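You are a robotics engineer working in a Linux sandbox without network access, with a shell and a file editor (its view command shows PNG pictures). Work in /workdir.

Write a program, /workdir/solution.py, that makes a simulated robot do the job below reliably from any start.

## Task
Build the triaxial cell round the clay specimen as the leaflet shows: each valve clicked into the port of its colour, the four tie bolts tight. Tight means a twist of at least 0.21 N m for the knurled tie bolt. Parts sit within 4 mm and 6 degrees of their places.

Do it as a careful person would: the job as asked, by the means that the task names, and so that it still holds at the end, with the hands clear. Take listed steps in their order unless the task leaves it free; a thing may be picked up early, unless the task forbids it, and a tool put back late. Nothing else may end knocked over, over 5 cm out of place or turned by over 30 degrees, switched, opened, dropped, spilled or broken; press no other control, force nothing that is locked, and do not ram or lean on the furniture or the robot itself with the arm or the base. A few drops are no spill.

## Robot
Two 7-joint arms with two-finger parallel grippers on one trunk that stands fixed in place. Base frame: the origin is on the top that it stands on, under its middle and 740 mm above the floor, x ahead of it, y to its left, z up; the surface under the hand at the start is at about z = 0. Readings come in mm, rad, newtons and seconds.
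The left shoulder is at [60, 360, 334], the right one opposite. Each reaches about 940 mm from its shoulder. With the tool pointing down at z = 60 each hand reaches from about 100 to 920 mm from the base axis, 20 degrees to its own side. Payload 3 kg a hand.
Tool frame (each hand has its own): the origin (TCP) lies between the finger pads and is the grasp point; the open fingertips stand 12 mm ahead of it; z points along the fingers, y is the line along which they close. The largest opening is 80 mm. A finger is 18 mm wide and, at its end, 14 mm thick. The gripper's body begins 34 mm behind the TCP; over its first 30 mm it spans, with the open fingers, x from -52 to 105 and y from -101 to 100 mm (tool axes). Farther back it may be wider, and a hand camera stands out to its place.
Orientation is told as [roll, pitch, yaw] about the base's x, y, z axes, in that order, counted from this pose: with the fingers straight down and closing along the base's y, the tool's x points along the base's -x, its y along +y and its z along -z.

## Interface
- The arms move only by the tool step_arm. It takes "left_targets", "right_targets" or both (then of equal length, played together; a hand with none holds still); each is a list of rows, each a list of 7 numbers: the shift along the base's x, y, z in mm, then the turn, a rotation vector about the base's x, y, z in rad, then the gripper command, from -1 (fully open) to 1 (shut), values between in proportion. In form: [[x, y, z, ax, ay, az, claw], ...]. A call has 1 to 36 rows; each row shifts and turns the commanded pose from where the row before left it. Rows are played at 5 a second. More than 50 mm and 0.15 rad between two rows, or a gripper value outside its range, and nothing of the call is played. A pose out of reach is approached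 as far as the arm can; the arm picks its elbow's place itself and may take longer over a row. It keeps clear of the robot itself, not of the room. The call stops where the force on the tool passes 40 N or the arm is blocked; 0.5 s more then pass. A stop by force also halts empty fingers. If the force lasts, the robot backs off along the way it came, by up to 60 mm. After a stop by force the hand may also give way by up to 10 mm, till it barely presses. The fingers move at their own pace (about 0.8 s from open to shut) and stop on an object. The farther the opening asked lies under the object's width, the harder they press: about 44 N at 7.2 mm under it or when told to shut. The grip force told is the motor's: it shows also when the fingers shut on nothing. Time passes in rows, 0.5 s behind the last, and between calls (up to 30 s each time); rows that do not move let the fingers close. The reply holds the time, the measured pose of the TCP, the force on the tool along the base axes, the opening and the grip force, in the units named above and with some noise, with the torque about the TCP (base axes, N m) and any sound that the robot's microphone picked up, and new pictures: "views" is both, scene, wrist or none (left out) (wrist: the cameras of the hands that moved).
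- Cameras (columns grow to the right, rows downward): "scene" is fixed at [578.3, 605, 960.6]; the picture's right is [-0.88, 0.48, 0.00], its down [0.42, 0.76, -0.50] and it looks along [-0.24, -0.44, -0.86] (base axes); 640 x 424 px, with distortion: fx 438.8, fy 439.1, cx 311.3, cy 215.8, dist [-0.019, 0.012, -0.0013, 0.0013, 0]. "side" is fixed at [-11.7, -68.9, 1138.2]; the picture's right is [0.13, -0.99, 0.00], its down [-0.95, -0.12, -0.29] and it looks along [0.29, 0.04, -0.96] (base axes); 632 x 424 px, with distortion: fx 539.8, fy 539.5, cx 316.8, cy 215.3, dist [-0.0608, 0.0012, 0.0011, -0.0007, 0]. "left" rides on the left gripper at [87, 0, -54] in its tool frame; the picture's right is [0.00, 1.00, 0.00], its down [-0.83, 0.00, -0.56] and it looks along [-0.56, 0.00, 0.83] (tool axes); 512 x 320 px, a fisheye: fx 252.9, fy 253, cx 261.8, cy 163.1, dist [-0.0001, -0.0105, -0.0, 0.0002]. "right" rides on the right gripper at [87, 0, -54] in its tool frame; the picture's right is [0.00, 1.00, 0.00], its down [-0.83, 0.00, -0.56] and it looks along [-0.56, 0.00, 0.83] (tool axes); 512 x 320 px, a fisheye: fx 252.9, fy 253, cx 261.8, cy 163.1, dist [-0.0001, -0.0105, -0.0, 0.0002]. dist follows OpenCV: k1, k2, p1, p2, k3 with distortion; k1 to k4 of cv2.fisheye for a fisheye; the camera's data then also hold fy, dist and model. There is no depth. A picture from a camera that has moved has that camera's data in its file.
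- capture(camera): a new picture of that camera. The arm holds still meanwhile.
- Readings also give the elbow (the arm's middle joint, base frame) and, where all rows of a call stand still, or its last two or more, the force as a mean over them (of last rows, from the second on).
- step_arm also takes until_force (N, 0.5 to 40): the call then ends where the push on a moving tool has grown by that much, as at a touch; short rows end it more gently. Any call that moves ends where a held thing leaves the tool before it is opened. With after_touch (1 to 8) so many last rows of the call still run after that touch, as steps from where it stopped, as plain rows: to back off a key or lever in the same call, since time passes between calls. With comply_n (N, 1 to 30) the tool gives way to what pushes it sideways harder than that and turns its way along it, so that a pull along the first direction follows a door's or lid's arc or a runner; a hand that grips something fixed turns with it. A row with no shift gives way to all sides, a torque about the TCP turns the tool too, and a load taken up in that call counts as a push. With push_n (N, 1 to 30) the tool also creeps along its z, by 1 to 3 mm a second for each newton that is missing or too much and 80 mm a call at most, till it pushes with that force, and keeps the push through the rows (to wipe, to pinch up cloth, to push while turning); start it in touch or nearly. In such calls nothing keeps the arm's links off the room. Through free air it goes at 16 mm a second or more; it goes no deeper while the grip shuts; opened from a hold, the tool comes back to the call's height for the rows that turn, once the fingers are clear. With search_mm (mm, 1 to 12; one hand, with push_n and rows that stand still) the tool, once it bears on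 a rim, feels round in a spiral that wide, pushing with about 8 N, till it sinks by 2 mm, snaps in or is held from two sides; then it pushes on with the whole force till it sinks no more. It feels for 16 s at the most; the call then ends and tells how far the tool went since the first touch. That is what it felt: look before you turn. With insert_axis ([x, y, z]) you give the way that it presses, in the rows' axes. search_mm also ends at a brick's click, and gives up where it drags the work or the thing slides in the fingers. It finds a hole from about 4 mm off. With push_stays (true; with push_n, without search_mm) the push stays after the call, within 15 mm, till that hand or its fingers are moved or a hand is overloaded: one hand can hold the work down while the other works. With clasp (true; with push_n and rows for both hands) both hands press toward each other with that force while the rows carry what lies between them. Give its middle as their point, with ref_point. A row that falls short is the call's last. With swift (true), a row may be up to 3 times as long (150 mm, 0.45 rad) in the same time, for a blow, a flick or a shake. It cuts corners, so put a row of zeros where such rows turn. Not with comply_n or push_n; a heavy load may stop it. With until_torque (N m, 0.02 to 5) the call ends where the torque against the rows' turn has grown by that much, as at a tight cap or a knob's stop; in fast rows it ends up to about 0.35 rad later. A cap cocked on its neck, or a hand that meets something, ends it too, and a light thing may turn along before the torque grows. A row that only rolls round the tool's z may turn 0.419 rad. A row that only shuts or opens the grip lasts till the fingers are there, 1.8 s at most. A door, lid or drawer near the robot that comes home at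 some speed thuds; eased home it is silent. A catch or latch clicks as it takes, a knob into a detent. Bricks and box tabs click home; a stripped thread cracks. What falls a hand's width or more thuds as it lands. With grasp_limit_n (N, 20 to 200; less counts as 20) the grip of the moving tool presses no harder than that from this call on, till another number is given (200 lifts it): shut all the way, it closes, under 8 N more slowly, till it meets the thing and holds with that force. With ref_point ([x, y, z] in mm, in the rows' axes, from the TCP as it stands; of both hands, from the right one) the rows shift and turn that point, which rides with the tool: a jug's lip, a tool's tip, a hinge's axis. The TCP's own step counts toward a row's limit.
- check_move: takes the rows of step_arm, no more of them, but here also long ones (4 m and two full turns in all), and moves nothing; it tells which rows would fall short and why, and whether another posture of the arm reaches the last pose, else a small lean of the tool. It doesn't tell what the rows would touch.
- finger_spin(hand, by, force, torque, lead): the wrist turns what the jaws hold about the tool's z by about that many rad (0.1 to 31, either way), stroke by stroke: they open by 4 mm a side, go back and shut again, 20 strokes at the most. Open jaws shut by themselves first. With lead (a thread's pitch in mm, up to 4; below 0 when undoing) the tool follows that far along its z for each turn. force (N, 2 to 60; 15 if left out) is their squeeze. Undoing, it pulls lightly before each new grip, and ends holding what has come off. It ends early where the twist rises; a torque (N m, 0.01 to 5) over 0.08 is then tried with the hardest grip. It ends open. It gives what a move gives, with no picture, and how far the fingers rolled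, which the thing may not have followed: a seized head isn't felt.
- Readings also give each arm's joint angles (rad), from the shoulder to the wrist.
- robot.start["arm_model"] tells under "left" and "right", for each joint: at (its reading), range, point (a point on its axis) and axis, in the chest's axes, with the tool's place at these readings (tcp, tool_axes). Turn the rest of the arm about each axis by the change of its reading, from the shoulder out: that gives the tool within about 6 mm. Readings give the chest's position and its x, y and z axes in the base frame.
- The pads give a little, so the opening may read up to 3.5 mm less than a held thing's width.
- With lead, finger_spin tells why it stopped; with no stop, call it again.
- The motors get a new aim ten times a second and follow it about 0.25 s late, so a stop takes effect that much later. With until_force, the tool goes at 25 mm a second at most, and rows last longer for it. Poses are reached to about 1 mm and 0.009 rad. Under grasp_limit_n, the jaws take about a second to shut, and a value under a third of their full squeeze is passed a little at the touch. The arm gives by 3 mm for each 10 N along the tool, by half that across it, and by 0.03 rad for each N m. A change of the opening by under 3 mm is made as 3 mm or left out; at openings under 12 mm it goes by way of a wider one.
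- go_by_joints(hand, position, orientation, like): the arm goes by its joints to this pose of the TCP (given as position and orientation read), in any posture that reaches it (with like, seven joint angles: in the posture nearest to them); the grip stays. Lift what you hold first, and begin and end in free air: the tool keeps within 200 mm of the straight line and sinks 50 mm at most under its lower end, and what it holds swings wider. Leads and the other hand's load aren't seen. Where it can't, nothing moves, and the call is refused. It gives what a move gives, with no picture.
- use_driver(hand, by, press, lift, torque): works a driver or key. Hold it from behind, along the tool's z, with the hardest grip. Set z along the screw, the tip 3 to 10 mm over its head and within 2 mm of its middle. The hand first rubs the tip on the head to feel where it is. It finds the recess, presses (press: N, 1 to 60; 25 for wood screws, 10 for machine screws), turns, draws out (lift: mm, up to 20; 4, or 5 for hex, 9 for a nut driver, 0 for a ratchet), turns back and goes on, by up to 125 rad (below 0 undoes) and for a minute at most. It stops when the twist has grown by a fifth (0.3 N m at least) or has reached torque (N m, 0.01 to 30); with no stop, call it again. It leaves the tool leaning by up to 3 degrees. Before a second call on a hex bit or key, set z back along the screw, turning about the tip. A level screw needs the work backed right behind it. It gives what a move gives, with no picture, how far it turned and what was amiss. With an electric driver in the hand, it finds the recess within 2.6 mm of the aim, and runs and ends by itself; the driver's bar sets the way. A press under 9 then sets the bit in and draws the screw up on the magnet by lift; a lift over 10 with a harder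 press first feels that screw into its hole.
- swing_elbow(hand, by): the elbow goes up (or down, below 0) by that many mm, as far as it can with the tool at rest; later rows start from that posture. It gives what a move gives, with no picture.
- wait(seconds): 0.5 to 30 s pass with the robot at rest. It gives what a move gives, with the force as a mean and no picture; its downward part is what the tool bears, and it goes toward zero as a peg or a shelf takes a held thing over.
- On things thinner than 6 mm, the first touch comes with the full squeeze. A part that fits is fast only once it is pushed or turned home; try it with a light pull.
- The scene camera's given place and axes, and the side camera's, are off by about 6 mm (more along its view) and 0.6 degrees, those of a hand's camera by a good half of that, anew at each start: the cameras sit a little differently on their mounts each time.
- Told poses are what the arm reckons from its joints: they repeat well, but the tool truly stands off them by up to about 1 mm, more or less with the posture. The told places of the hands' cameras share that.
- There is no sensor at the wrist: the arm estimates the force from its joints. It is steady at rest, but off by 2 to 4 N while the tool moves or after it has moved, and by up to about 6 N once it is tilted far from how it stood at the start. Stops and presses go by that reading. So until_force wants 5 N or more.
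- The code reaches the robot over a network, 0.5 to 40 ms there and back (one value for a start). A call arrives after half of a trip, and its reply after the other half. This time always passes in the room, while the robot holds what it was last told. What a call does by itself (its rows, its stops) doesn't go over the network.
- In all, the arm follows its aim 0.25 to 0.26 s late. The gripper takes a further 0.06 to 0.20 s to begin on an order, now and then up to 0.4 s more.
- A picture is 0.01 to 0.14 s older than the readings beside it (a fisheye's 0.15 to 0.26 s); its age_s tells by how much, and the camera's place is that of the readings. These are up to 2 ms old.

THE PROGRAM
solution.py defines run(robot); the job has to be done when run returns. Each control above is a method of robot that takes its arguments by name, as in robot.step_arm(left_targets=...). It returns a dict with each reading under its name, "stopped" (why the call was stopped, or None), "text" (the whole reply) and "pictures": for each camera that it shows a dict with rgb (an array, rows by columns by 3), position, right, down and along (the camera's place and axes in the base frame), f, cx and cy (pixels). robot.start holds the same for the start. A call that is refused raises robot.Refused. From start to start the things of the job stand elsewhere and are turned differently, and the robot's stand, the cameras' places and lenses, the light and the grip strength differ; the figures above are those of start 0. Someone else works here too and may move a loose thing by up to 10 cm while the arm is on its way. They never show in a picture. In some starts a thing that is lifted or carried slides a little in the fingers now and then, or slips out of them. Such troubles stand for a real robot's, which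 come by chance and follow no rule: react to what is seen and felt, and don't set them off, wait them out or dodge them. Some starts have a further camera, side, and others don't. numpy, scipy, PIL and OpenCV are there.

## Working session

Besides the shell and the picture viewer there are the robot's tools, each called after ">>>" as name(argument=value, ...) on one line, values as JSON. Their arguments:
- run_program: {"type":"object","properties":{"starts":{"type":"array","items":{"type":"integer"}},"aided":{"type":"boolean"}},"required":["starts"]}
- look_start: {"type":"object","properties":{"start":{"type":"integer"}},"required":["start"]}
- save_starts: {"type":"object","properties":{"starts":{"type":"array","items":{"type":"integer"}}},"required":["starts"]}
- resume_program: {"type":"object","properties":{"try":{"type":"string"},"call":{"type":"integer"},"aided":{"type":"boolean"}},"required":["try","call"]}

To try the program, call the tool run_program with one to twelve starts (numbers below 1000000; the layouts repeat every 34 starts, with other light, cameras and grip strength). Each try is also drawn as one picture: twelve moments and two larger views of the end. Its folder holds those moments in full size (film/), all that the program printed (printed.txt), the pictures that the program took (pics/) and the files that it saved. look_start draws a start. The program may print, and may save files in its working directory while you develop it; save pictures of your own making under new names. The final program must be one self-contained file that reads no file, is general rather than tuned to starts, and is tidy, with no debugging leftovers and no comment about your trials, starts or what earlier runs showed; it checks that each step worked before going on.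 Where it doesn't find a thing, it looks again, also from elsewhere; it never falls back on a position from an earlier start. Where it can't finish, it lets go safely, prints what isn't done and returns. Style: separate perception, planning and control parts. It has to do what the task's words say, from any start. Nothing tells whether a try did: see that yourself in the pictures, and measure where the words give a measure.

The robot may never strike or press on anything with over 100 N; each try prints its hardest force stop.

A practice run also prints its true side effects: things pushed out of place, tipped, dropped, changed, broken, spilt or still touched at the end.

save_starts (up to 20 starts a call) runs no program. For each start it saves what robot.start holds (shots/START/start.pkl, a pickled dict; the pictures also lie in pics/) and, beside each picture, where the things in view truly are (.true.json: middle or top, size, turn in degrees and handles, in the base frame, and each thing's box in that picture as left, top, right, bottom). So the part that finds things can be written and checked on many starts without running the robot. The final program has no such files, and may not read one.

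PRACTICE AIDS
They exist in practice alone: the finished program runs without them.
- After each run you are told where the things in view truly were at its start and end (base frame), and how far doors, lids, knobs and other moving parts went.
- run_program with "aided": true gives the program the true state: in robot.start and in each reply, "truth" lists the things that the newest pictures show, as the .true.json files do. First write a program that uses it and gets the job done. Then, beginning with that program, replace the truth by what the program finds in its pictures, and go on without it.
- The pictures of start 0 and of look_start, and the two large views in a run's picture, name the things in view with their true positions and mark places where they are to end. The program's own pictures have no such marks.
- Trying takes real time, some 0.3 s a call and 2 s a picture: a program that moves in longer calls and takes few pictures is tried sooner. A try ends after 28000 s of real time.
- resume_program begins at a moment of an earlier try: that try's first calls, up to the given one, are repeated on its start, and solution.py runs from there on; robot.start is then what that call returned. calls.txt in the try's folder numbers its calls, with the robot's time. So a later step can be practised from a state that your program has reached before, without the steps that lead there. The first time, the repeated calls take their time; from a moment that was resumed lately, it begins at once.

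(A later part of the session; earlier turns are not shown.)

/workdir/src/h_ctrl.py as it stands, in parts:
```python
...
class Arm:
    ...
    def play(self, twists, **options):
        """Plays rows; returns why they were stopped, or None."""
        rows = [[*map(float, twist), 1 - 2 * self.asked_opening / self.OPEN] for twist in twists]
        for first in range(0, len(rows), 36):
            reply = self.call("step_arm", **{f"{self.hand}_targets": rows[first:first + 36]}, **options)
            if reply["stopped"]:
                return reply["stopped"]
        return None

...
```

```bash
cd /workdir; wc runs/024_start28/log.txt; grep -v "around\|grasp_limit\|until_force': 9\|best_for\|measure" runs/024_start28/log.txt| cut -c1-200 | sed 's/step_arm //; s/ g=[0-9.]* / /; s/the torque grew.*/TQ/' | head -130
```

```text
  1543  41674 291356 runs/024_start28/log.txt
[ 917.4] == run_down bolt 1
[ 937.1]     state L p=[209.4, 45.4, 202.1] F=[-10.2, 6.4, 5.7] Tz=-0.12 w=27.0 [] [([210.0, 45.0, 114.0], 33.0), ([298.0, 52.0, 115.0], -59.0), ([290.0, 141.0, 107.0], -92.0), ([203.0, 133.0, 
[ 938.2]     {'until_force': 6} L p=[209.4, 45.4, 202.1] F=[-4.9, 2.2, 0.0] Tz=-0.07 w=27.0 @ 3 (left hand): touch
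[ 938.2]    is_held_down True
[ 948.1]     state L p=[210.5, 45.2, 201.4] F=[-6.5, 1.9, -0.5] Tz=0.03 w=27.8 [] [([211.0, 45.0, 113.0], 141.0), ([298.0, 52.0, 115.0], -59.0), ([290.0, 141.0, 107.0], -93.0), ([203.0, 133.0, 
[ 957.7]     state L p=[210.4, 45.2, 200.5] F=[-7.1, 3.9, -1.9] Tz=-0.01 w=27.6 [] [([211.0, 45.0, 112.0], -112.0), ([298.0, 52.0, 115.0], -59.0), ([290.0, 141.0, 107.0], -93.0), ([203.0, 133.0
[ 969.1]     state L p=[209.5, 45.3, 199.4] F=[-8.7, 3.4, -0.4] Tz=0.13 w=27.2 [] [([210.0, 45.0, 111.0], 2.0), ([298.0, 52.0, 115.0], -59.0), ([290.0, 141.0, 107.0], -93.0), ([203.0, 133.0, 11
[ 980.2]     state L p=[211.1, 45.0, 199.0] F=[-1.8, 5.1, -1.0] Tz=0.04 w=28.0 [] [([211.0, 45.0, 111.0], 110.0), ([298.0, 52.0, 115.0], -59.0), ([290.0, 141.0, 107.0], -93.0), ([203.0, 133.0, 
[ 990.8]     state L p=[210.1, 45.3, 197.8] F=[-7.3, -2.0, -2.5] Tz=-0.07 w=27.6 [] [([211.0, 45.0, 110.0], -144.0), ([298.0, 52.0, 115.0], -59.0), ([290.0, 141.0, 107.0], -93.0), ([203.0, 133.
[1001.2]     state L p=[210.2, 45.1, 196.6] F=[-12.0, 0.7, 0.8] Tz=-0.09 w=27.6 [] [([211.0, 45.0, 109.0], -35.0), ([298.0, 52.0, 115.0], -59.0), ([290.0, 141.0, 107.0], -93.0), ([203.0, 133.0,
[1009.7]     state L p=[210.4, 45.0, 196.4] F=[-8.6, -0.2, 0.3] Tz=-0.08 w=27.8 [] [([211.0, 45.0, 108.0], -143.0), ([298.0, 52.0, 115.0], -59.0), ([290.0, 141.0, 107.0], -93.0), ([203.0, 133.0
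[1012.4] == run_down bolt 2
[1039.7]     state R p=[291.2, 139.4, 202.8] F=[-0.9, -2.1, 4.2] Tz=0.1 w=27.6 [] [([211.0, 45.0, 108.0], -143.0), ([298.0, 52.0, 115.0], -59.0), ([291.0, 139.0, 107.0], 14.0), ([203.0, 133.0, 
[1041.0]     {'until_force': 6} R p=[291.7, 140.4, 205.8] F=[0.1, -0.4, 0.4] Tz=-0.02 w=27.6 @ 3 (right hand): touch
[1042.1]     {'until_force': 6.0} R p=[291.7, 140.3, 205.8] F=[0.0, -0.2, 0.5] Tz=-0.02 w=27.6 @ 3 (right hand): touch
[1042.1]    is_held_down False
[1051.4]     state R p=[292.1, 140.0, 202.4] F=[2.5, 4.8, 0.7] Tz=-0.04 w=26.8 [] [([211.0, 45.0, 108.0], -143.0), ([298.0, 52.0, 115.0], -59.0), ([291.0, 140.0, 111.0], 122.0), ([203.0, 133.0,
[1052.5]     {'until_force': 6} R p=[292.1, 140.0, 202.4] F=[2.1, 1.5, 0.4] Tz=-0.04 w=26.8 @ 3 (right hand): touch
[1052.5]    is_held_down True
[1062.6]     state R p=[291.8, 140.0, 201.1] F=[3.9, 1.2, 2.6] Tz=-0.16 w=27.6 [] [([210.0, 45.0, 108.0], -143.0), ([298.0, 52.0, 115.0], -59.0), ([291.0, 140.0, 110.0], -130.0), ([203.0, 133.0
[1073.2]     state R p=[292.1, 139.9, 201.1] F=[1.7, 1.8, 0.6] Tz=-0.03 w=27.2 [] [([210.0, 45.0, 108.0], -143.0), ([298.0, 52.0, 115.0], -59.0), ([291.0, 140.0, 110.0], -23.0), ([203.0, 133.0,
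[1083.8]     state R p=[291.6, 139.9, 199.1] F=[0.5, -1.5, 1.1] Tz=-0.07 w=27.4 [] [([211.0, 45.0, 108.0], -143.0), ([298.0, 52.0, 115.0], -59.0), ([291.0, 140.0, 109.0], 87.0), ([203.0, 133.0,
[1094.3]     state R p=[291.7, 140.1, 198.8] F=[-1.2, -1.3, 2.9] Tz=-0.08 w=27.6 [] [([211.0, 45.0, 108.0], -143.0), ([298.0, 52.0, 115.0], -59.0), ([291.0, 140.0, 108.0], -165.0), ([203.0, 133
[1104.0]     state R p=[291.3, 140.1, 197.6] F=[0.1, -0.7, 0.9] Tz=0.07 w=27.2 [] [([211.0, 45.0, 108.0], -143.0), ([298.0, 52.0, 115.0], -59.0), ([291.0, 140.0, 107.0], -32.0), ([203.0, 133.0,
[1112.6]     state R p=[293.7, 139.8, 197.0] F=[6.5, -1.0, 0.6] Tz=0.08 w=28.0 [] [([211.0, 45.0, 108.0], -140.0), ([299.0, 52.0, 115.0], -60.0), ([292.0, 140.0, 107.0], -42.0), ([204.0, 133.0,
[1122.8]     state R p=[291.9, 140.9, 196.2] F=[2.6, 4.0, 0.4] Tz=0.18 w=28.0 [] [([211.0, 45.0, 108.0], -138.0), ([299.0, 52.0, 115.0], -60.0), ([293.0, 139.0, 107.0], -46.0), ([205.0, 133.0, 
[1125.7] == run_down bolt 3
[1143.6]     state L p=[298.0, 52.8, 203.0] F=[-9.4, -5.4, 1.4] Tz=0.0 w=28.0 [] [([211.0, 45.0, 108.0], -138.0), ([299.0, 52.0, 114.0], 48.0), ([293.0, 139.0, 107.0], -45.0), ([205.0, 133.0, 1
[1144.7]     {'until_force': 6} L p=[298.0, 52.8, 203.0] F=[-6.2, -2.9, -0.4] Tz=0.01 w=28.0 @ 3 (left hand): touch
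[1144.7]    is_held_down True
[1154.5]     state L p=[298.9, 52.3, 202.7] F=[-4.5, -6.5, -2.3] Tz=0.03 w=26.8 [] [([211.0, 45.0, 108.0], -138.0), ([299.0, 52.0, 113.0], 152.0), ([292.0, 140.0, 107.0], -45.0), ([205.0, 133.0
[1165.0]     state L p=[298.1, 53.0, 200.5] F=[-7.9, -2.4, -0.9] Tz=0.09 w=28.0 [] [([211.0, 45.0, 108.0], -138.0), ([299.0, 52.0, 112.0], -100.0), ([293.0, 140.0, 107.0], -45.0), ([205.0, 133.
[1176.1]     state L p=[299.0, 52.1, 199.5] F=[-5.4, -8.0, -1.0] Tz=0.04 w=27.0 [] [([211.0, 45.0, 108.0], -138.0), ([299.0, 52.0, 111.0], 2.0), ([292.0, 140.0, 107.0], -45.0), ([205.0, 133.0, 
[1186.5]     state L p=[298.3, 52.9, 199.4] F=[-8.2, 0.8, -3.0] Tz=0.03 w=28.0 [] [([211.0, 45.0, 108.0], -137.0), ([299.0, 52.0, 110.0], 110.0), ([293.0, 140.0, 107.0], -45.0), ([205.0, 133.0,
[1197.1]     state L p=[298.1, 53.1, 198.1] F=[-8.5, -4.6, -0.9] Tz=-0.05 w=27.6 [] [([211.0, 45.0, 108.0], -137.0), ([299.0, 52.0, 109.0], -143.0), ([293.0, 140.0, 107.0], -45.0), ([205.0, 133
[1206.6]     state L p=[298.6, 53.1, 197.1] F=[-3.9, -5.9, -2.0] Tz=-0.04 w=27.6 [] [([211.0, 46.0, 108.0], -137.0), ([299.0, 52.0, 109.0], -35.0), ([292.0, 140.0, 107.0], -45.0), ([205.0, 133.
[1215.1]     state L p=[299.1, 52.2, 196.8] F=[-1.1, -5.1, -0.2] Tz=0.02 w=27.8 [] [([211.0, 46.0, 108.0], -137.0), ([299.0, 52.0, 108.0], -142.0), ([292.0, 140.0, 107.0], -45.0), ([205.0, 133.
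[1217.8] == run_down bolt 4
[1242.6]     state R p=[205.7, 133.4, 202.8] F=[-0.5, -2.0, 2.8] Tz=-0.02 w=27.4 [] [([211.0, 46.0, 108.0], -137.0), ([299.0, 52.0, 108.0], -142.0), ([292.0, 140.0, 107.0], -45.0), ([205.0, 133
[1243.8]     {'until_force': 6} R p=[205.7, 133.4, 202.8] F=[0.1, -1.0, -0.1] Tz=-0.03 w=27.4 @ 3 (right hand): touch
[1243.8]    is_held_down True
[1253.7]     state R p=[204.2, 133.7, 202.0] F=[-6.1, -2.6, 0.6] Tz=-0.05 w=27.8 [] [([211.0, 46.0, 108.0], -137.0), ([299.0, 52.0, 108.0], -142.0), ([293.0, 140.0, 107.0], -45.0), ([205.0, 133
[1263.4]     state R p=[205.4, 133.6, 201.0] F=[-0.6, -0.4, 0.8] Tz=-0.03 w=27.8 [] [([211.0, 46.0, 108.0], -137.0), ([299.0, 52.0, 108.0], -142.0), ([293.0, 140.0, 107.0], -45.0), ([205.0, 133
[1272.0]     state R p=[205.2, 133.7, 200.2] F=[-0.6, 0.8, -0.3] Tz=0.03 w=27.2 [] [([211.0, 46.0, 108.0], -137.0), ([299.0, 52.0, 108.0], -142.0), ([293.0, 140.0, 107.0], -45.0), ([205.0, 133.
[1280.5]     state R p=[205.5, 133.7, 199.1] F=[-1.0, -0.3, 0.2] Tz=0.06 w=28.0 [] [([211.0, 46.0, 108.0], -137.0), ([299.0, 52.0, 108.0], -142.0), ([293.0, 140.0, 107.0], -45.0), ([205.0, 133.
[1288.9]     state R p=[204.7, 133.7, 198.3] F=[-2.4, -0.9, 0.7] Tz=-0.05 w=27.6 [] [([211.0, 46.0, 108.0], -137.0), ([299.0, 52.0, 108.0], -142.0), ([292.0, 140.0, 107.0], -45.0), ([205.0, 133
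[1299.9]     state R p=[204.9, 133.8, 197.0] F=[-0.8, -0.2, 1.1] Tz=0.01 w=27.6 [] [([211.0, 46.0, 108.0], -137.0), ([299.0, 52.0, 108.0], -142.0), ([293.0, 140.0, 107.0], -45.0), ([205.0, 133.
[1308.1]     state R p=[205.2, 133.7, 197.0] F=[1.8, 1.7, 0.6] Tz=0.1 w=27.8 [] [([211.0, 46.0, 108.0], -137.0), ([299.0, 52.0, 108.0], -142.0), ([293.0, 140.0, 107.0], -45.0), ([205.0, 133.0, 
[1310.3] == draw_tight bolt 1
[1335.9]     {'until_torque': 0.3} R p=[212.6, 46.2, 197.3] F=[4.0, -1.6, 0.2] Tz=0.06 w=27.2 
[1342.0]     state R p=[212.6, 46.2, 197.3] F=[3.8, -1.6, 0.5] Tz=-0.03 w=27.2 [0.11 1.8 ] [([211.0, 46.0, 108.0], 120.0), ([299.0, 52.0, 108.0], -142.0), ([292.0, 140.0, 107.0], -45.0), ([205.
[1353.2]     {'until_torque': 0.3} R p=[212.2, 46.1, 195.4] F=[0.1, -5.7, 0.7] Tz=0.06 w=28.0 
[1359.3]     state R p=[212.2, 46.2, 195.4] F=[0.3, -5.3, 0.7] Tz=-0.03 w=28.0 [0.1 1.8] [([211.0, 46.0, 108.0], 17.0), ([299.0, 52.0, 108.0], -142.0), ([292.0, 140.0, 107.0], -45.0), ([205.0, 
[1374.8]     state R p=[211.9, 46.3, 195.8] F=[1.8, 0.5, 0.1] Tz=0.04 w=27.2 [0.12 1.23] [([211.0, 46.0, 107.0], -54.0), ([299.0, 52.0, 108.0], -142.0), ([292.0, 140.0, 107.0], -45.0), ([205.0,
[1383.0]     state R p=[212.0, 46.2, 195.7] F=[-1.1, -0.3, 1.4] Tz=0.15 w=27.2 [0.25 1.61] [([211.0, 46.0, 107.0], -76.0), ([299.0, 52.0, 108.0], -142.0), ([292.0, 140.0, 107.0], -45.0), ([205.
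[1396.7]     state R p=[211.0, 46.6, 194.9] F=[0.4, 0.8, 0.8] Tz=-0.08 w=27.0 [0.13 0.24] [([211.0, 45.0, 107.0], -89.0), ([299.0, 52.0, 108.0], -142.0), ([292.0, 140.0, 107.0], -45.0), ([205.0
[1404.8]     state R p=[211.4, 47.0, 194.5] F=[0.7, -0.2, 2.2] Tz=-0.19 w=27.0 [0.13 0.53] [([211.0, 45.0, 107.0], -105.0), ([299.0, 52.0, 108.0], -142.0), ([292.0, 140.0, 107.0], -45.0), ([205
[1412.6]     state R p=[211.7, 47.3, 194.3] F=[2.3, 2.5, 1.9] Tz=0.4 w=27.2 [0.45 0.74] [([211.0, 45.0, 107.0], -115.0), ([299.0, 52.0, 108.0], -142.0), ([292.0, 140.0, 107.0], -45.0), ([205.0,
[1414.6]    draw_tight angle 5.95 total turns 6.15
[1414.6] == draw_tight bolt 2
[1438.8]     state R p=[292.9, 139.7, 197.4] F=[0.3, -1.0, 2.2] Tz=0.18 w=27.4 [0.05 0.2 ] [([211.0, 46.0, 107.0], -115.0), ([299.0, 52.0, 108.0], -142.0), ([292.0, 140.0, 107.0], -45.0), ([205
[1446.6]     state R p=[292.8, 139.7, 197.4] F=[-0.6, -1.7, 2.0] Tz=-0.12 w=27.2 [-0.27  0.43] [([211.0, 46.0, 107.0], -115.0), ([299.0, 52.0, 108.0], -142.0), ([292.0, 140.0, 107.0], -45.0), (
[1454.6]     state R p=[292.7, 140.0, 197.4] F=[1.1, -0.3, 1.3] Tz=0.17 w=27.4 [-0.05  0.73] [([211.0, 46.0, 107.0], -115.0), ([299.0, 52.0, 108.0], -142.0), ([292.0, 140.0, 107.0], -45.0), ([2
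[1462.4]     state R p=[292.7, 140.0, 197.4] F=[0.2, -0.6, 2.7] Tz=-0.01 w=27.2 [-0.26  0.94] [([211.0, 46.0, 107.0], -115.0), ([299.0, 52.0, 108.0], -142.0), ([292.0, 140.0, 107.0], -44.0), ([
[1470.5]     state R p=[292.7, 140.0, 197.4] F=[0.4, -0.1, 0.5] Tz=-0.06 w=27.4 [-0.04  1.25] [([211.0, 46.0, 107.0], -115.0), ([299.0, 52.0, 108.0], -142.0), ([292.0, 140.0, 107.0], -45.0), ([
[1479.5]     state R p=[292.6, 140.0, 197.5] F=[-0.3, -1.4, 0.6] Tz=-0.02 w=27.4 [-0.1   1.79] [([211.0, 46.0, 107.0], -115.0), ([299.0, 52.0, 108.0], -142.0), ([292.0, 140.0, 107.0], -45.0), (
[1492.8]     state R p=[292.6, 140.0, 196.4] F=[1.8, -1.5, 2.3] Tz=0.1 w=27.8 [-0.09  0.2 ] [([211.0, 46.0, 107.0], -115.0), ([299.0, 52.0, 108.0], -143.0), ([292.0, 140.0, 107.0], -45.0), ([20
[1500.6]     state R p=[292.8, 139.9, 196.5] F=[-0.7, 0.8, 0.1] Tz=-0.15 w=27.6 [-0.14  0.4 ] [([211.0, 46.0, 107.0], -115.0), ([299.0, 52.0, 108.0], -143.0), ([292.0, 140.0, 107.0], -45.0), ([
[1508.7]     state R p=[292.8, 140.1, 196.6] F=[0.5, 0.3, 1.0] Tz=-0.26 w=28.0 [-0.1   0.75] [([211.0, 46.0, 107.0], -115.0), ([299.0, 52.0, 108.0], -143.0), ([292.0, 140.0, 107.0], -45.0), ([2
[1517.6]     state R p=[293.0, 140.4, 196.9] F=[-0.1, 0.1, 1.5] Tz=-0.14 w=27.8 [-0.1   1.43] [([211.0, 46.0, 107.0], -115.0), ([299.0, 52.0, 108.0], -143.0), ([293.0, 140.0, 107.0], -45.0), ([
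[1525.5]     state R p=[293.1, 140.4, 196.9] F=[-0.2, -1.2, 2.0] Tz=0.38 w=27.4 [0.15 1.63] [([211.0, 46.0, 107.0], -115.0), ([299.0, 52.0, 108.0], -143.0), ([293.0, 140.0, 107.0], -45.0), ([20
[1539.0]     state R p=[293.0, 141.0, 196.7] F=[0.9, -1.3, 2.9] Tz=0.27 w=27.8 [0.09 0.2 ] [([211.0, 46.0, 107.0], -115.0), ([299.0, 52.0, 108.0], -143.0), ([293.0, 140.0, 107.0], -46.0), ([205
[1546.8]     state R p=[293.1, 141.0, 196.7] F=[2.2, -1.2, 1.7] Tz=0.1 w=27.6 [-0.26  0.4 ] [([211.0, 46.0, 107.0], -115.0), ([299.0, 52.0, 108.0], -143.0), ([293.0, 140.0, 107.0], -45.0), ([20
[1554.6]     state R p=[293.3, 141.5, 196.9] F=[-0.5, 2.5, 2.3] Tz=0.55 w=27.6 [0.24 0.6 ] [([211.0, 46.0, 107.0], -115.0), ([299.0, 52.0, 108.0], -143.0), ([293.0, 140.0, 107.0], -45.0), ([205
[1558.7]     {'until_torque': 0.3} R p=[293.0, 140.4, 197.5] F=[-0.3, -1.0, 1.6] Tz=0.44 w=27.6 
[1564.8]     state R p=[293.1, 140.5, 197.6] F=[-1.1, -4.6, 4.5] Tz=0.15 w=27.6 [0.09 1.81] [([211.0, 46.0, 107.0], -115.0), ([299.0, 53.0, 108.0], -143.0), ([293.0, 140.0, 107.0], -46.0), ([20
[1577.8]     state R p=[293.3, 139.8, 196.2] F=[1.3, -1.4, 2.1] Tz=0.18 w=27.8 [0.02 0.22] [([211.0, 46.0, 107.0], -115.0), ([299.0, 53.0, 108.0], -143.0), ([293.0, 140.0, 107.0], -46.0), ([205
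[1585.6]     state R p=[293.1, 139.7, 196.3] F=[-1.9, -1.1, 2.3] Tz=0.19 w=27.6 [-0.16  0.42] [([211.0, 46.0, 107.0], -115.0), ([299.0, 53.0, 108.0], -143.0), ([293.0, 140.0, 107.0], -46.0), ([
[1593.7]     state R p=[292.8, 139.3, 196.2] F=[1.7, 1.2, 1.8] Tz=-0.28 w=27.8 [-0.18  0.74] [([211.0, 47.0, 107.0], -115.0), ([299.0, 53.0, 108.0], -143.0), ([293.0, 141.0, 107.0], -46.0), ([2
[1601.4]     state R p=[292.4, 139.2, 196.0] F=[-1.8, -1.9, 0.2] Tz=0.08 w=27.6 [-0.24  0.94] [([211.0, 47.0, 107.0], -115.0), ([299.0, 53.0, 108.0], -143.0), ([293.0, 141.0, 107.0], -46.0), ([
[1609.2]     state R p=[291.6, 139.1, 195.6] F=[-3.7, -2.6, 0.3] Tz=0.04 w=27.6 [0.02 1.14] [([211.0, 47.0, 107.0], -115.0), ([299.0, 53.0, 108.0], -143.0), ([293.0, 141.0, 107.0], -46.0), ([20
[1617.1]     state R p=[291.9, 139.7, 195.8] F=[0.7, 1.1, 1.5] Tz=-0.14 w=28.0 [-0.16  1.36] [([211.0, 47.0, 107.0], -115.0), ([299.0, 53.0, 108.0], -143.0), ([293.0, 141.0, 107.0], -46.0), ([2
[1624.9]     state R p=[289.7, 138.9, 195.8] F=[-3.6, -2.7, 2.6] Tz=-0.31 w=27.2 [-0.16  1.57] [([211.0, 47.0, 107.0], -115.0), ([299.0, 53.0, 108.0], -143.0), ([293.0, 141.0, 107.0], -46.0), (
[1636.5]     state R p=[293.4, 140.5, 196.1] F=[-0.7, -1.5, 0.8] Tz=-0.2 w=28.0 [-0.16  0.27] [([211.0, 47.0, 107.0], -115.0), ([299.0, 53.0, 108.0], -143.0), ([293.0, 141.0, 107.0], -45.0), ([
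[1645.0]     state R p=[293.0, 140.2, 196.0] F=[-0.7, -1.5, 0.7] Tz=0.12 w=28.0 [-0.1   0.77] [([211.0, 47.0, 107.0], -115.0), ([299.0, 53.0, 108.0], -143.0), ([293.0, 141.0, 107.0], -46.0), ([
[1652.8]     state R p=[292.7, 140.2, 196.0] F=[0.4, -0.2, 1.5] Tz=-0.05 w=27.6 [-0.26  0.97] [([211.0, 47.0, 107.0], -115.0), ([299.0, 53.0, 108.0], -143.0), ([293.0, 141.0, 107.0], -45.0), ([
[1660.8]     state R p=[292.3, 139.9, 196.0] F=[1.1, 1.1, -0.1] Tz=-0.28 w=27.8 [-0.13  1.26] [([211.0, 47.0, 107.0], -115.0), ([299.0, 53.0, 108.0], -143.0), ([293.0, 141.0, 107.0], -45.0), ([
[1669.9]     state R p=[290.6, 140.7, 196.2] F=[-1.6, 0.0, 0.5] Tz=-0.22 w=28.0 [-0.11  1.85] [([211.0, 47.0, 107.0], -115.0), ([299.0, 53.0, 108.0], -143.0), ([293.0, 141.0, 107.0], -46.0), ([
[1682.0]     state R p=[293.7, 140.3, 195.2] F=[-0.3, 0.6, 0.9] Tz=-0.21 w=27.8 [-0.03  0.2 ] [([211.0, 47.0, 107.0], -115.0), ([299.0, 53.0, 108.0], -143.0), ([293.0, 141.0, 107.0], -46.0), ([
[1692.9]     state R p=[291.5, 139.4, 195.5] F=[-2.8, 1.8, 0.9] Tz=-0.14 w=28.0 [-0.09  1.32] [([211.0, 48.0, 107.0], -115.0), ([299.0, 54.0, 108.0], -143.0), ([293.0, 141.0, 107.0], -47.0), ([
[1701.5]     state R p=[288.9, 140.6, 196.1] F=[-1.6, 3.1, 2.5] Tz=0.21 w=27.8 [0.02 1.87] [([211.0, 48.0, 107.0], -115.0), ([299.0, 53.0, 108.0], -143.0), ([293.0, 141.0, 107.0], -47.0), ([206
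[1715.3]     state R p=[293.3, 141.4, 196.5] F=[0.2, -2.0, 3.4] Tz=0.28 w=27.8 [-0.08  0.24] [([211.0, 48.0, 107.0], -115.0), ([299.0, 53.0, 108.0], -143.0), ([293.0, 141.0, 107.0], -47.0), ([2
[1723.1]     state R p=[293.3, 141.6, 196.5] F=[0.4, 2.3, 1.1] Tz=-0.33 w=27.6 [-0.2   0.44] [([211.0, 48.0, 107.0], -115.0), ([299.0, 53.0, 108.0], -143.0), ([293.0, 141.0, 107.0], -47.0), ([2
[1731.2]     state R p=[293.4, 141.2, 196.4] F=[-0.4, -3.7, 0.7] Tz=-0.2 w=28.0 [-0.14  0.77] [([211.0, 48.0, 107.0], -115.0), ([299.0, 53.0, 108.0], -143.0), ([293.0, 141.0, 107.0], -47.0), ([
[1740.1]     state R p=[293.7, 141.9, 196.3] F=[1.6, -0.9, 0.4] Tz=0.26 w=28.0 [-0.    1.32] [([211.0, 48.0, 107.0], -115.0), ([299.0, 54.0, 108.0], -143.0), ([293.0, 141.0, 107.0], -47.0), ([2
[1748.0]     state R p=[294.1, 142.1, 196.3] F=[0.4, -0.3, 1.6] Tz=0.2 w=27.6 [-0.19  1.53] [([211.0, 48.0, 107.0], -115.0), ([299.0, 54.0, 108.0], -143.0), ([293.0, 142.0, 107.0], -47.0), ([20
[1760.5]     state R p=[293.6, 140.6, 196.1] F=[0.5, 0.6, 1.3] Tz=-0.24 w=28.0 [-0.04  0.25] [([211.0, 48.0, 107.0], -115.0), ([299.0, 54.0, 108.0], -143.0), ([293.0, 142.0, 107.0], -47.0), ([2
[1769.1]     state R p=[292.7, 140.1, 196.0] F=[0.6, 0.4, 0.2] Tz=-0.3 w=28.0 [-0.21  0.82] [([211.0, 48.0, 107.0], -115.0), ([299.0, 54.0, 108.0], -143.0), ([293.0, 142.0, 107.0], -47.0), ([20
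[1776.9]     state R p=[291.8, 139.5, 195.6] F=[-4.2, -3.4, 0.8] Tz=0.08 w=27.2 [-0.21  1.03] [([211.0, 48.0, 107.0], -115.0), ([299.0, 54.0, 108.0], -143.0), ([293.0, 142.0, 107.0], -46.0), ([
[1784.8]     state R p=[291.7, 140.3, 195.6] F=[-0.6, 1.5, 1.2] Tz=-0.27 w=27.8 [-0.2   1.28] [([211.0, 49.0, 107.0], -115.0), ([299.0, 54.0, 108.0], -143.0), ([293.0, 142.0, 107.0], -47.0), ([
[1794.1]     state R p=[288.9, 141.6, 195.7] F=[-2.1, 0.0, 1.6] Tz=0.0 w=27.8 [-0.11  1.93] [([211.0, 49.0, 107.0], -115.0), ([299.0, 54.0, 108.0], -143.0), ([294.0, 142.0, 107.0], -47.0), ([20
[1807.2]     state R p=[294.5, 139.2, 196.1] F=[-1.1, -3.6, 0.3] Tz=-0.24 w=28.0 [-0.15  0.25] [([211.0, 49.0, 107.0], -115.0), ([299.0, 54.0, 108.0], -143.0), ([293.0, 142.0, 107.0], -47.0), (
[1815.9]     state R p=[292.6, 139.1, 196.2] F=[-2.3, -0.2, 0.9] Tz=0.28 w=28.0 [-0.09  0.85] [([211.0, 49.0, 107.0], -115.0), ([299.0, 54.0, 108.0], -143.0), ([293.0, 142.0, 107.0], -47.0), ([
[1823.7]     state R p=[291.7, 138.8, 195.7] F=[-3.2, -0.4, 1.1] Tz=-0.12 w=27.2 [-0.11  1.06] [([211.0, 49.0, 107.0], -115.0), ([299.0, 54.0, 108.0], -143.0), ([293.0, 142.0, 107.0], -47.0), (
[1831.6]     state R p=[291.1, 139.7, 195.8] F=[-1.5, -0.1, 0.7] Tz=0.37 w=28.0 [0.09 1.29] [([211.0, 49.0, 107.0], -115.0), ([299.0, 54.0, 108.0], -143.0), ([293.0, 142.0, 107.0], -47.0), ([20
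[1839.4]     state R p=[289.5, 139.5, 195.6] F=[-5.9, -2.9, 2.2] Tz=0.15 w=27.6 [-0.13  1.49] [([211.0, 49.0, 107.0], -115.0), ([299.0, 54.0, 108.0], -143.0), ([294.0, 142.0, 107.0], -46.0), ([
[1847.5]     state R p=[288.4, 140.8, 196.1] F=[1.3, 4.9, 1.4] Tz=0.19 w=27.8 [0.07 1.8 ] [([211.0, 49.0, 107.0], -115.0), ([299.0, 54.0, 108.0], -143.0), ([294.0, 142.0, 107.0], -47.0), ([206.
[1860.9]     state R p=[293.9, 141.6, 196.3] F=[-0.8, -0.3, 1.0] Tz=-0.05 w=27.6 [-0.04  0.24] [([211.0, 49.0, 107.0], -115.0), ([299.0, 54.0, 108.0], -143.0), ([293.0, 142.0, 107.0], -47.0), (
[1868.8]     state R p=[293.6, 141.9, 196.2] F=[0.0, -1.8, 2.0] Tz=-0.01 w=27.2 [-0.26  0.48] [([211.0, 49.0, 107.0], -115.0), ([299.0, 54.0, 108.0], -143.0), ([293.0, 142.0, 107.0], -46.0), ([
[1876.7]     state R p=[293.6, 142.2, 196.2] F=[-1.0, -0.1, 2.0] Tz=-0.14 w=27.6 [-0.11  0.74] [([211.0, 49.0, 107.0], -115.0), ([299.0, 54.0, 108.0], -143.0), ([293.0, 142.0, 107.0], -46.0), (
[1885.8]     state R p=[293.3, 142.0, 196.2] F=[-0.1, -0.4, 2.1] Tz=0.23 w=27.6 [-0.03  1.32] [([211.0, 49.0, 107.0], -115.0), ([299.0, 54.0, 108.0], -143.0), ([293.0, 142.0, 107.0], -47.0), ([
[1893.6]     state R p=[294.0, 142.5, 196.2] F=[0.9, 0.1, 1.2] Tz=-0.37 w=26.8 [-0.42  1.55] [([211.0, 49.0, 107.0], -115.0), ([299.0, 54.0, 108.0], -143.0), ([293.0, 142.0, 107.0], -46.0), ([2
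[1906.1]     state R p=[293.6, 140.5, 195.6] F=[-0.6, 0.9, 2.0] Tz=-0.07 w=27.6 [-0.1   0.22] [([210.0, 48.0, 107.0], -115.0), ([298.0, 54.0, 108.0], -143.0), ([292.0, 142.0, 107.0], -46.0), ([
[1915.0]     state R p=[292.4, 140.1, 195.4] F=[-0.9, -2.0, 2.2] Tz=0.19 w=27.6 [-0.05  0.76] [([210.0, 48.0, 107.0], -115.0), ([298.0, 54.0, 108.0], -143.0), ([292.0, 142.0, 107.0], -46.0), ([
[1923.6]     state R p=[291.5, 140.9, 195.5] F=[-1.5, -1.2, 0.8] Tz=-0.11 w=27.6 [-0.09  1.31] [([210.0, 48.0, 107.0], -115.0), ([298.0, 54.0, 108.0], -143.0), ([292.0, 142.0, 107.0], -46.0), (
[1931.4]     state R p=[291.1, 141.1, 195.4] F=[-2.7, -0.6, 0.7] Tz=-0.06 w=27.0 [-0.3   1.53] [([210.0, 48.0, 107.0], -115.0), ([298.0, 54.0, 108.0], -143.0), ([293.0, 142.0, 107.0], -46.0), (
[1931.4] >> Trouble: the bolt 2 does not get tight.
[1931.4] == recover
[1935.5] == draw_tight bolt 2
[1961.1]     state R p=[292.9, 142.2, 195.3] F=[-0.4, -1.3, 2.7] Tz=0.38 w=27.6 [0.29 0.21] [([210.0, 48.0, 107.0], -115.0), ([298.0, 54.0, 108.0], -143.0), ([292.0, 142.0, 107.0], -46.0), ([20
[1963.2]    draw_tight angle 0.21 total turns 8.23
[1963.2] == draw_tight bolt 3
[1989.3]     {'until_torque': 0.3} L p=[298.1, 54.6, 196.4] F=[-1.4, -2.2, -1.4] Tz=0.17 w=27.6 
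[1995.4]     state L p=[298.1, 54.6, 196.4] F=[-2.5, -1.3, -1.5] Tz=0.12 w=27.6 [-0.1  1.8] [([210.0, 48.0, 107.0], -114.0), ([298.0, 54.0, 108.0], 115.0), ([292.0, 142.0, 107.0], -46.0), ([205
[2003.1]     {'until_torque': 0.3} L p=[298.1, 54.9, 196.7] F=[-0.2, 0.1, -1.0] Tz=-0.08 w=27.8 
[2009.2]     state L p=[298.1, 55.0, 196.7] F=[-0.7, 0.5, -0.9] Tz=-0.02 w=27.8 [-0.27  1.8 ] [([210.0, 48.0, 107.0], -114.0), ([298.0, 54.0, 107.0], 11.0), ([292.0, 142.0, 107.0], -46.0), ([20
[2024.8]     state L p=[297.7, 55.9, 195.7] F=[-3.6, 4.9, 1.5] Tz=-0.1 w=27.0 [-0.06  1.71] [([210.0, 48.0, 107.0], -114.0), ([298.0, 54.0, 107.0], -83.0), ([292.0, 142.0, 107.0], -46.0), ([205
[2037.1]     state L p=[296.8, 54.2, 195.9] F=[1.3, -0.1, -1.1] Tz=0.12 w=27.2 [0.13 0.36] [([210.0, 48.0, 107.0], -114.0), ([298.0, 54.0, 107.0], -94.0), ([292.0, 142.0, 107.0], -46.0), ([205.
[2041.0]     {'until_torque': 0.3} L p=[297.5, 57.0, 196.1] F=[1.4, 13.0, 1.5] Tz=0.34 w=27.6 
[2047.1]     state L p=[297.5, 56.9, 196.0] F=[2.5, 11.3, -1.1] Tz=0.2 w=27.6 [-0.09  1.8 ] [([210.0, 48.0, 107.0], -114.0), ([298.0, 54.0, 107.0], -95.0), ([293.0, 142.0, 107.0], -46.0), ([205
```

```bash
cd /workdir; wc -l src/*.py; cat build.sh; cat dev/hooks.py; cat tmp/x.py; cat tmp/r.py
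```

```text
    17 src/a_head.py
   145 src/b_geom.py
    55 src/c_parts.py
   171 src/d1_view.py
   165 src/d2_looks.py
   193 src/d3_find.py
    69 src/d4_stock.py
   169 src/e_kin.py
   267 src/f_plan.py
   215 src/g_moves.py
   198 src/h_ctrl.py
   332 src/j_job.py
   358 src/k_steps.py
  2354 total
#!/bin/bash
# usage: build.sh [extra files...]  (no arguments: the final file)
cd /workdir; cat src/*.py "$@" > solution.py; python3 -m py_compile solution.py && wc -l solution.py
# ---- development hooks (not part of the final file) ----
import pickle,time,re,traceback,sys
np.set_printoptions(precision=2,suppress=True,linewidth=170)
LOG=open('log.txt','w'); SHOTS=[]; G={}
def log(*a):
    print(f"[{G['rig'].reply.get('clock',0):6.1f}]" if 'rig' in G else '',*a,file=LOG,flush=True)
def print(*a,**k): __import__('builtins').print(*a,**k) if k else log('>>',*a)
_look=Rig.look
def _look2(s,arm):
    cap=s.robot.capture; box={}
    class P:
        def __getattr__(_,k): return getattr(real,k)
        def capture(_,**k): box['r']=cap(**k); return box['r']
    real=s.robot; s.robot=P()
    try: v=_look(s,arm)
    finally: s.robot=real
    r=box['r']; v.truth=r.get('truth'); v.index=len(SHOTS)
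    SHOTS.append(dict(cam=arm.hand,tag=sys._getframe(1).f_code.co_name,pic=r['pictures'][arm.hand],truth=r.get('truth'),state={k:x for k,x in s.reply.items() if k not in('pictures','text','arm_model','truth')},
       things={n:(p.p,p.R) for n,p in s.things.items()},loads={h:(a.load,a.held.p,a.held.R) for h,a in s.arms.items() if a.load},corr=(arm.eye.correction.p,arm.eye.correction.R),white=arm.eye.white,calibrated=arm.eye.calibrated))
    return v
Rig.look=_look2
_rinit=Rig.__init__
def _rinit2(s,robot): _rinit(s,robot); G['rig']=s
Rig.__init__=_rinit2
def dump(robot):
    pickle.dump(SHOTS,open('shots.pkl','wb')); pickle.dump({k:v for k,v in G.get('start',robot.start).items() if k!='pictures'},open('start.pkl','wb'))
    rig=G['rig']; pickle.dump(dict(things={n:(p.p,p.R) for n,p in rig.things.items()},eyes={h:(a.eye.correction.p,a.eye.correction.R,a.eye.white) for h,a in rig.arms.items()}),open('end.pkl','wb'))
_run=run
def run(robot):
    t=time.time()
    try: _run(robot)
    except Exception: log(traceback.format_exc())
    finally: log('real',round(time.time()-t),'cpu',round(time.process_time())); dump(robot)
NAMES={'cell base':'base','porous stone':'stone','clay specimen':'specimen','specimen top cap':'cap','seal ring':'ring','clear chamber':'chamber','top plate':'plate','loading piston':'piston','piston anvil':'anvil','knurled tie bolt':'bolt',**{f'{c} valve':f'valve {c}' for c in COLOURS}}
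def terr(n,pose,T):
    if not T: return ''
    k=n if n in NAMES.values() else kind_of(n)
    mid=vec(0,-24,22) if n=='base' else vec(0,0,23) if n=='plate' else vec(0,0,TURNED[kind_of(n)][-1][2]/2) if kind_of(n) in TURNED else vec(0,0,0)
    c=[(pose(mid)-t['centre'],t) for t in T if NAMES.get(t['name'])==k]
    if not c: return 'no truth'
    e,t=min(c,key=lambda x:norm(x[0]))
    return f"err {e.round(1)} tilt {np.degrees(angle_between(pose.axis,EZ)):.1f}/{t['tilt']}"+(f" yaw {np.degrees(wrap(pose.yaw-np.radians(t['yaw']),np.pi/2)):.1f}" if n in('base','plate') else '')
def extra(l):
    s=' | '.join(x for x in l['text'].split('\n') if x.strip() and not x.startswith(('left_','right_','chest','clock','left joints','right joints')))
    return re.sub(r'stops so far: [^|]*','',s).replace('stopped in row','@').replace("the force on the tool changed by as much as was asked; the commanded pose now lies on the row's line, as far along as the tool got",'touch')[:300]
def state(a):
    l=a.rig.reply; h=a.hand
    return f"{h[0].upper()} p={l[h+'_position']} F={l[h+'_wrist_force']} Tz={l[h+'_ft_torque'][2]} w={l[h+'_width']} g={l[h+'_gripper_force']}"
_call=Arm.call
def _call2(s,control,**k):
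    try: r=_call(s,control,**k)
    except Trouble as t: log('   refused',t); raise
    e=extra(r).strip(' |')
    if e or any(x in k for x in('until_force','until_torque','push_n','grasp_limit_n')): log('   ',control,{a:b for a,b in k.items() if not a.endswith('targets') and a not in('like','position','orientation','hand')},state(s),e)
    return r
Arm.call=_call2
def traced(cls,name,after=None):
    f=getattr(cls,name)
    def g(s,*a,**k):
        if not after: log('==',name,*[x for x in a if isinstance(x,(str,int,float))])
        r=f(s,*a,**k)
        if after: log('  ',name,after(s,r,*a,**k))
        return r
    g.title=name; setattr(cls,name,g)
_measure=measure
def measure(views,name,guess,*a,**k):
    r=_measure(views,name,guess,*a,**k); who=sys._getframe(1).f_code.co_name
    if who not in('find','calibrate','measure_held','measure_around'): log('   measure',who,name,f'#{views[0].index} q{r.quality:.2f} n{r.seen} moved',(r.pose.p-guess.p).round(1),terr(name,r.pose,views[0].truth))
    return r
_ma=measure_around
def measure_around(views,name,guess):
    r=_ma(views,name,guess)
    if len(views)<12: log('   around',name,f'#{views[0].index} q{r.quality:.2f} n{r.seen} moved',(r.pose.p-guess.p).round(1),terr(name,r.pose,views[0].truth))
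    return r
_mh=measure_held
def measure_held(view,name,held):
    r=_mh(view,name,held); log('   held',name,f'#{view.index} q{r.quality:.2f} n{r.seen} moved',held.twist_to(r.pose)*vec(1,1,1,57,57,57),terr(name,view.tool*r.pose,view.truth),'before',terr(name,view.tool*held,view.truth)); return r
_find=find
def find(views,name,*a,**k):
    r=_find(views,name,*a,**k)
    if len(views)<12 or r is None: log('   find',name,r and r.p,r and terr(name,r,views[0].truth))
    return r
traced(Workshop,'calibrate',lambda s,f,arm:f"{arm.hand} q{f.quality:.2f} {f.pose.p} {np.degrees(f.pose.yaw):.2f} {arm.eye.correction.p} {np.degrees(rotvec_of(arm.eye.correction.R))}")
traced(Workshop,'best_for_either',lambda s,p,*a,**k: p and f"{p.hand} cost {p.cost:.1f} own {p.option.cost:.1f}")
# snapshots for resuming
SNAPS=[]
def freeze(x):
    if isinstance(x,Pose): return ('Pose',x.p,x.R)
    if isinstance(x,(Grip,WayOut)): return (type(x).__name__,*map(freeze,x))
    if isinstance(x,dict): return {k:freeze(v) for k,v in x.items()}
    if isinstance(x,list): return [freeze(v) for v in x]
    return x
def thaw(x):
    if isinstance(x,tuple) and x and isinstance(x[0],str): return globals()[x[0]](*map(thaw,x[1:]))
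    if isinstance(x,dict): return {k:thaw(v) for k,v in x.items()}
    if isinstance(x,list): return [thaw(v) for v in x]
    return x
def snapshot(j,title):
    SNAPS.append(freeze(dict(clock=j.rig.reply.get('clock',0),title=title,things=j.things,job={k:v for k,v in vars(j).items() if k not in('rig','things','arms')},
      arms={a.hand:dict(arm={k:v for k,v in vars(a).items() if k not in('rig','robot','chain','eye','hand')},eye=dict(vars(a.eye),mounts=a.eye.mounts[-3:])) for a in j.arms})))
    pickle.dump(SNAPS,open('snaps.pkl','wb'))
def restore(j,s):
    s=thaw(s); j.things.update(s['things']); vars(j).update(s['job'])
    for a in j.arms: vars(a).update(s['arms'][a.hand]['arm']); vars(a.eye).update(s['arms'][a.hand]['eye'])
_persist=Builder.persist
def _persist2(j,step,*a,**k):
    snapshot(j,' '.join([getattr(step,'title',step.__name__),*map(str,a)])); return _persist(j,step,*a,**k)
Builder.persist=_persist2
class Resumed:
    def __init__(s,robot,d):
        s._r=robot; s.start={**pickle.load(open(d+'/start.pkl','rb')),**robot.start,'pictures':{}}
    def __getattr__(s,k): return getattr(s._r,k)
def resume(pattern,clock,first,prepare=None):
    global _run
    import glob
    d=sorted(glob.glob('/workdir/runs/'+pattern))[-1]
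    def go(robot):
        j=Builder(Resumed(robot,d)); G['start']=j.rig.robot.start
        if prepare: prepare(j,d)
        else: restore(j,[s for s in pickle.load(open(d+'/snaps.pkl','rb')) if abs(s['clock']-clock)<0.06][-1])
        if callable(first): return first(j)
        steps=j.steps(); steps=steps[[t for t,_ in steps].index(first):]
        for t,s in steps: s()
        log('all done'); j.stand_back()
    _run=go
traced(Workshop,'calibrate',lambda s,f,arm:f"{arm.hand} q{f.quality:.2f} {f.pose.p} {np.degrees(f.pose.yaw):.2f} {arm.eye.correction.p} {np.degrees(rotvec_of(arm.eye.correction.R))}")
traced(Workshop,'best_for_either',lambda s,p,o,n: (n,p and f"{p.hand} cost {p.cost:.1f} own {p.option.cost:.1f}"))
for n in('fit_valve','set_aside','stack','hand_over','insert_bolt','run_down','draw_tight','fit_piston','fit_anvil','seek','recover'): traced(Builder,n)
traced(Builder,'draw_tight',lambda s,r,*a,**k:f'angle {r:.2f} total turns {s.wound[a[0]]/2/np.pi:.2f}')
traced(Builder,'lower',lambda s,r,arm,tool,*a,**k:f'short {r:.1f} end off {(arm.pose(arm.held.p)-tool(arm.held.p)).round(1)} end {arm.pose(arm.held.p).round(1)}')
traced(Builder,'dab',lambda s,r,*a,**k:f'in at {r}')
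traced(Arm,'is_held_down',lambda s,r:r)
Arm.log_state=lambda a,*x: log('    state',state(a),np.round(x,2),[(t['centre'],t['yaw']) for t in a.rig.reply.get('truth') or [] if t['name'].startswith('knur')] or '')
resume('023_start28',917.4,'tightening')
```

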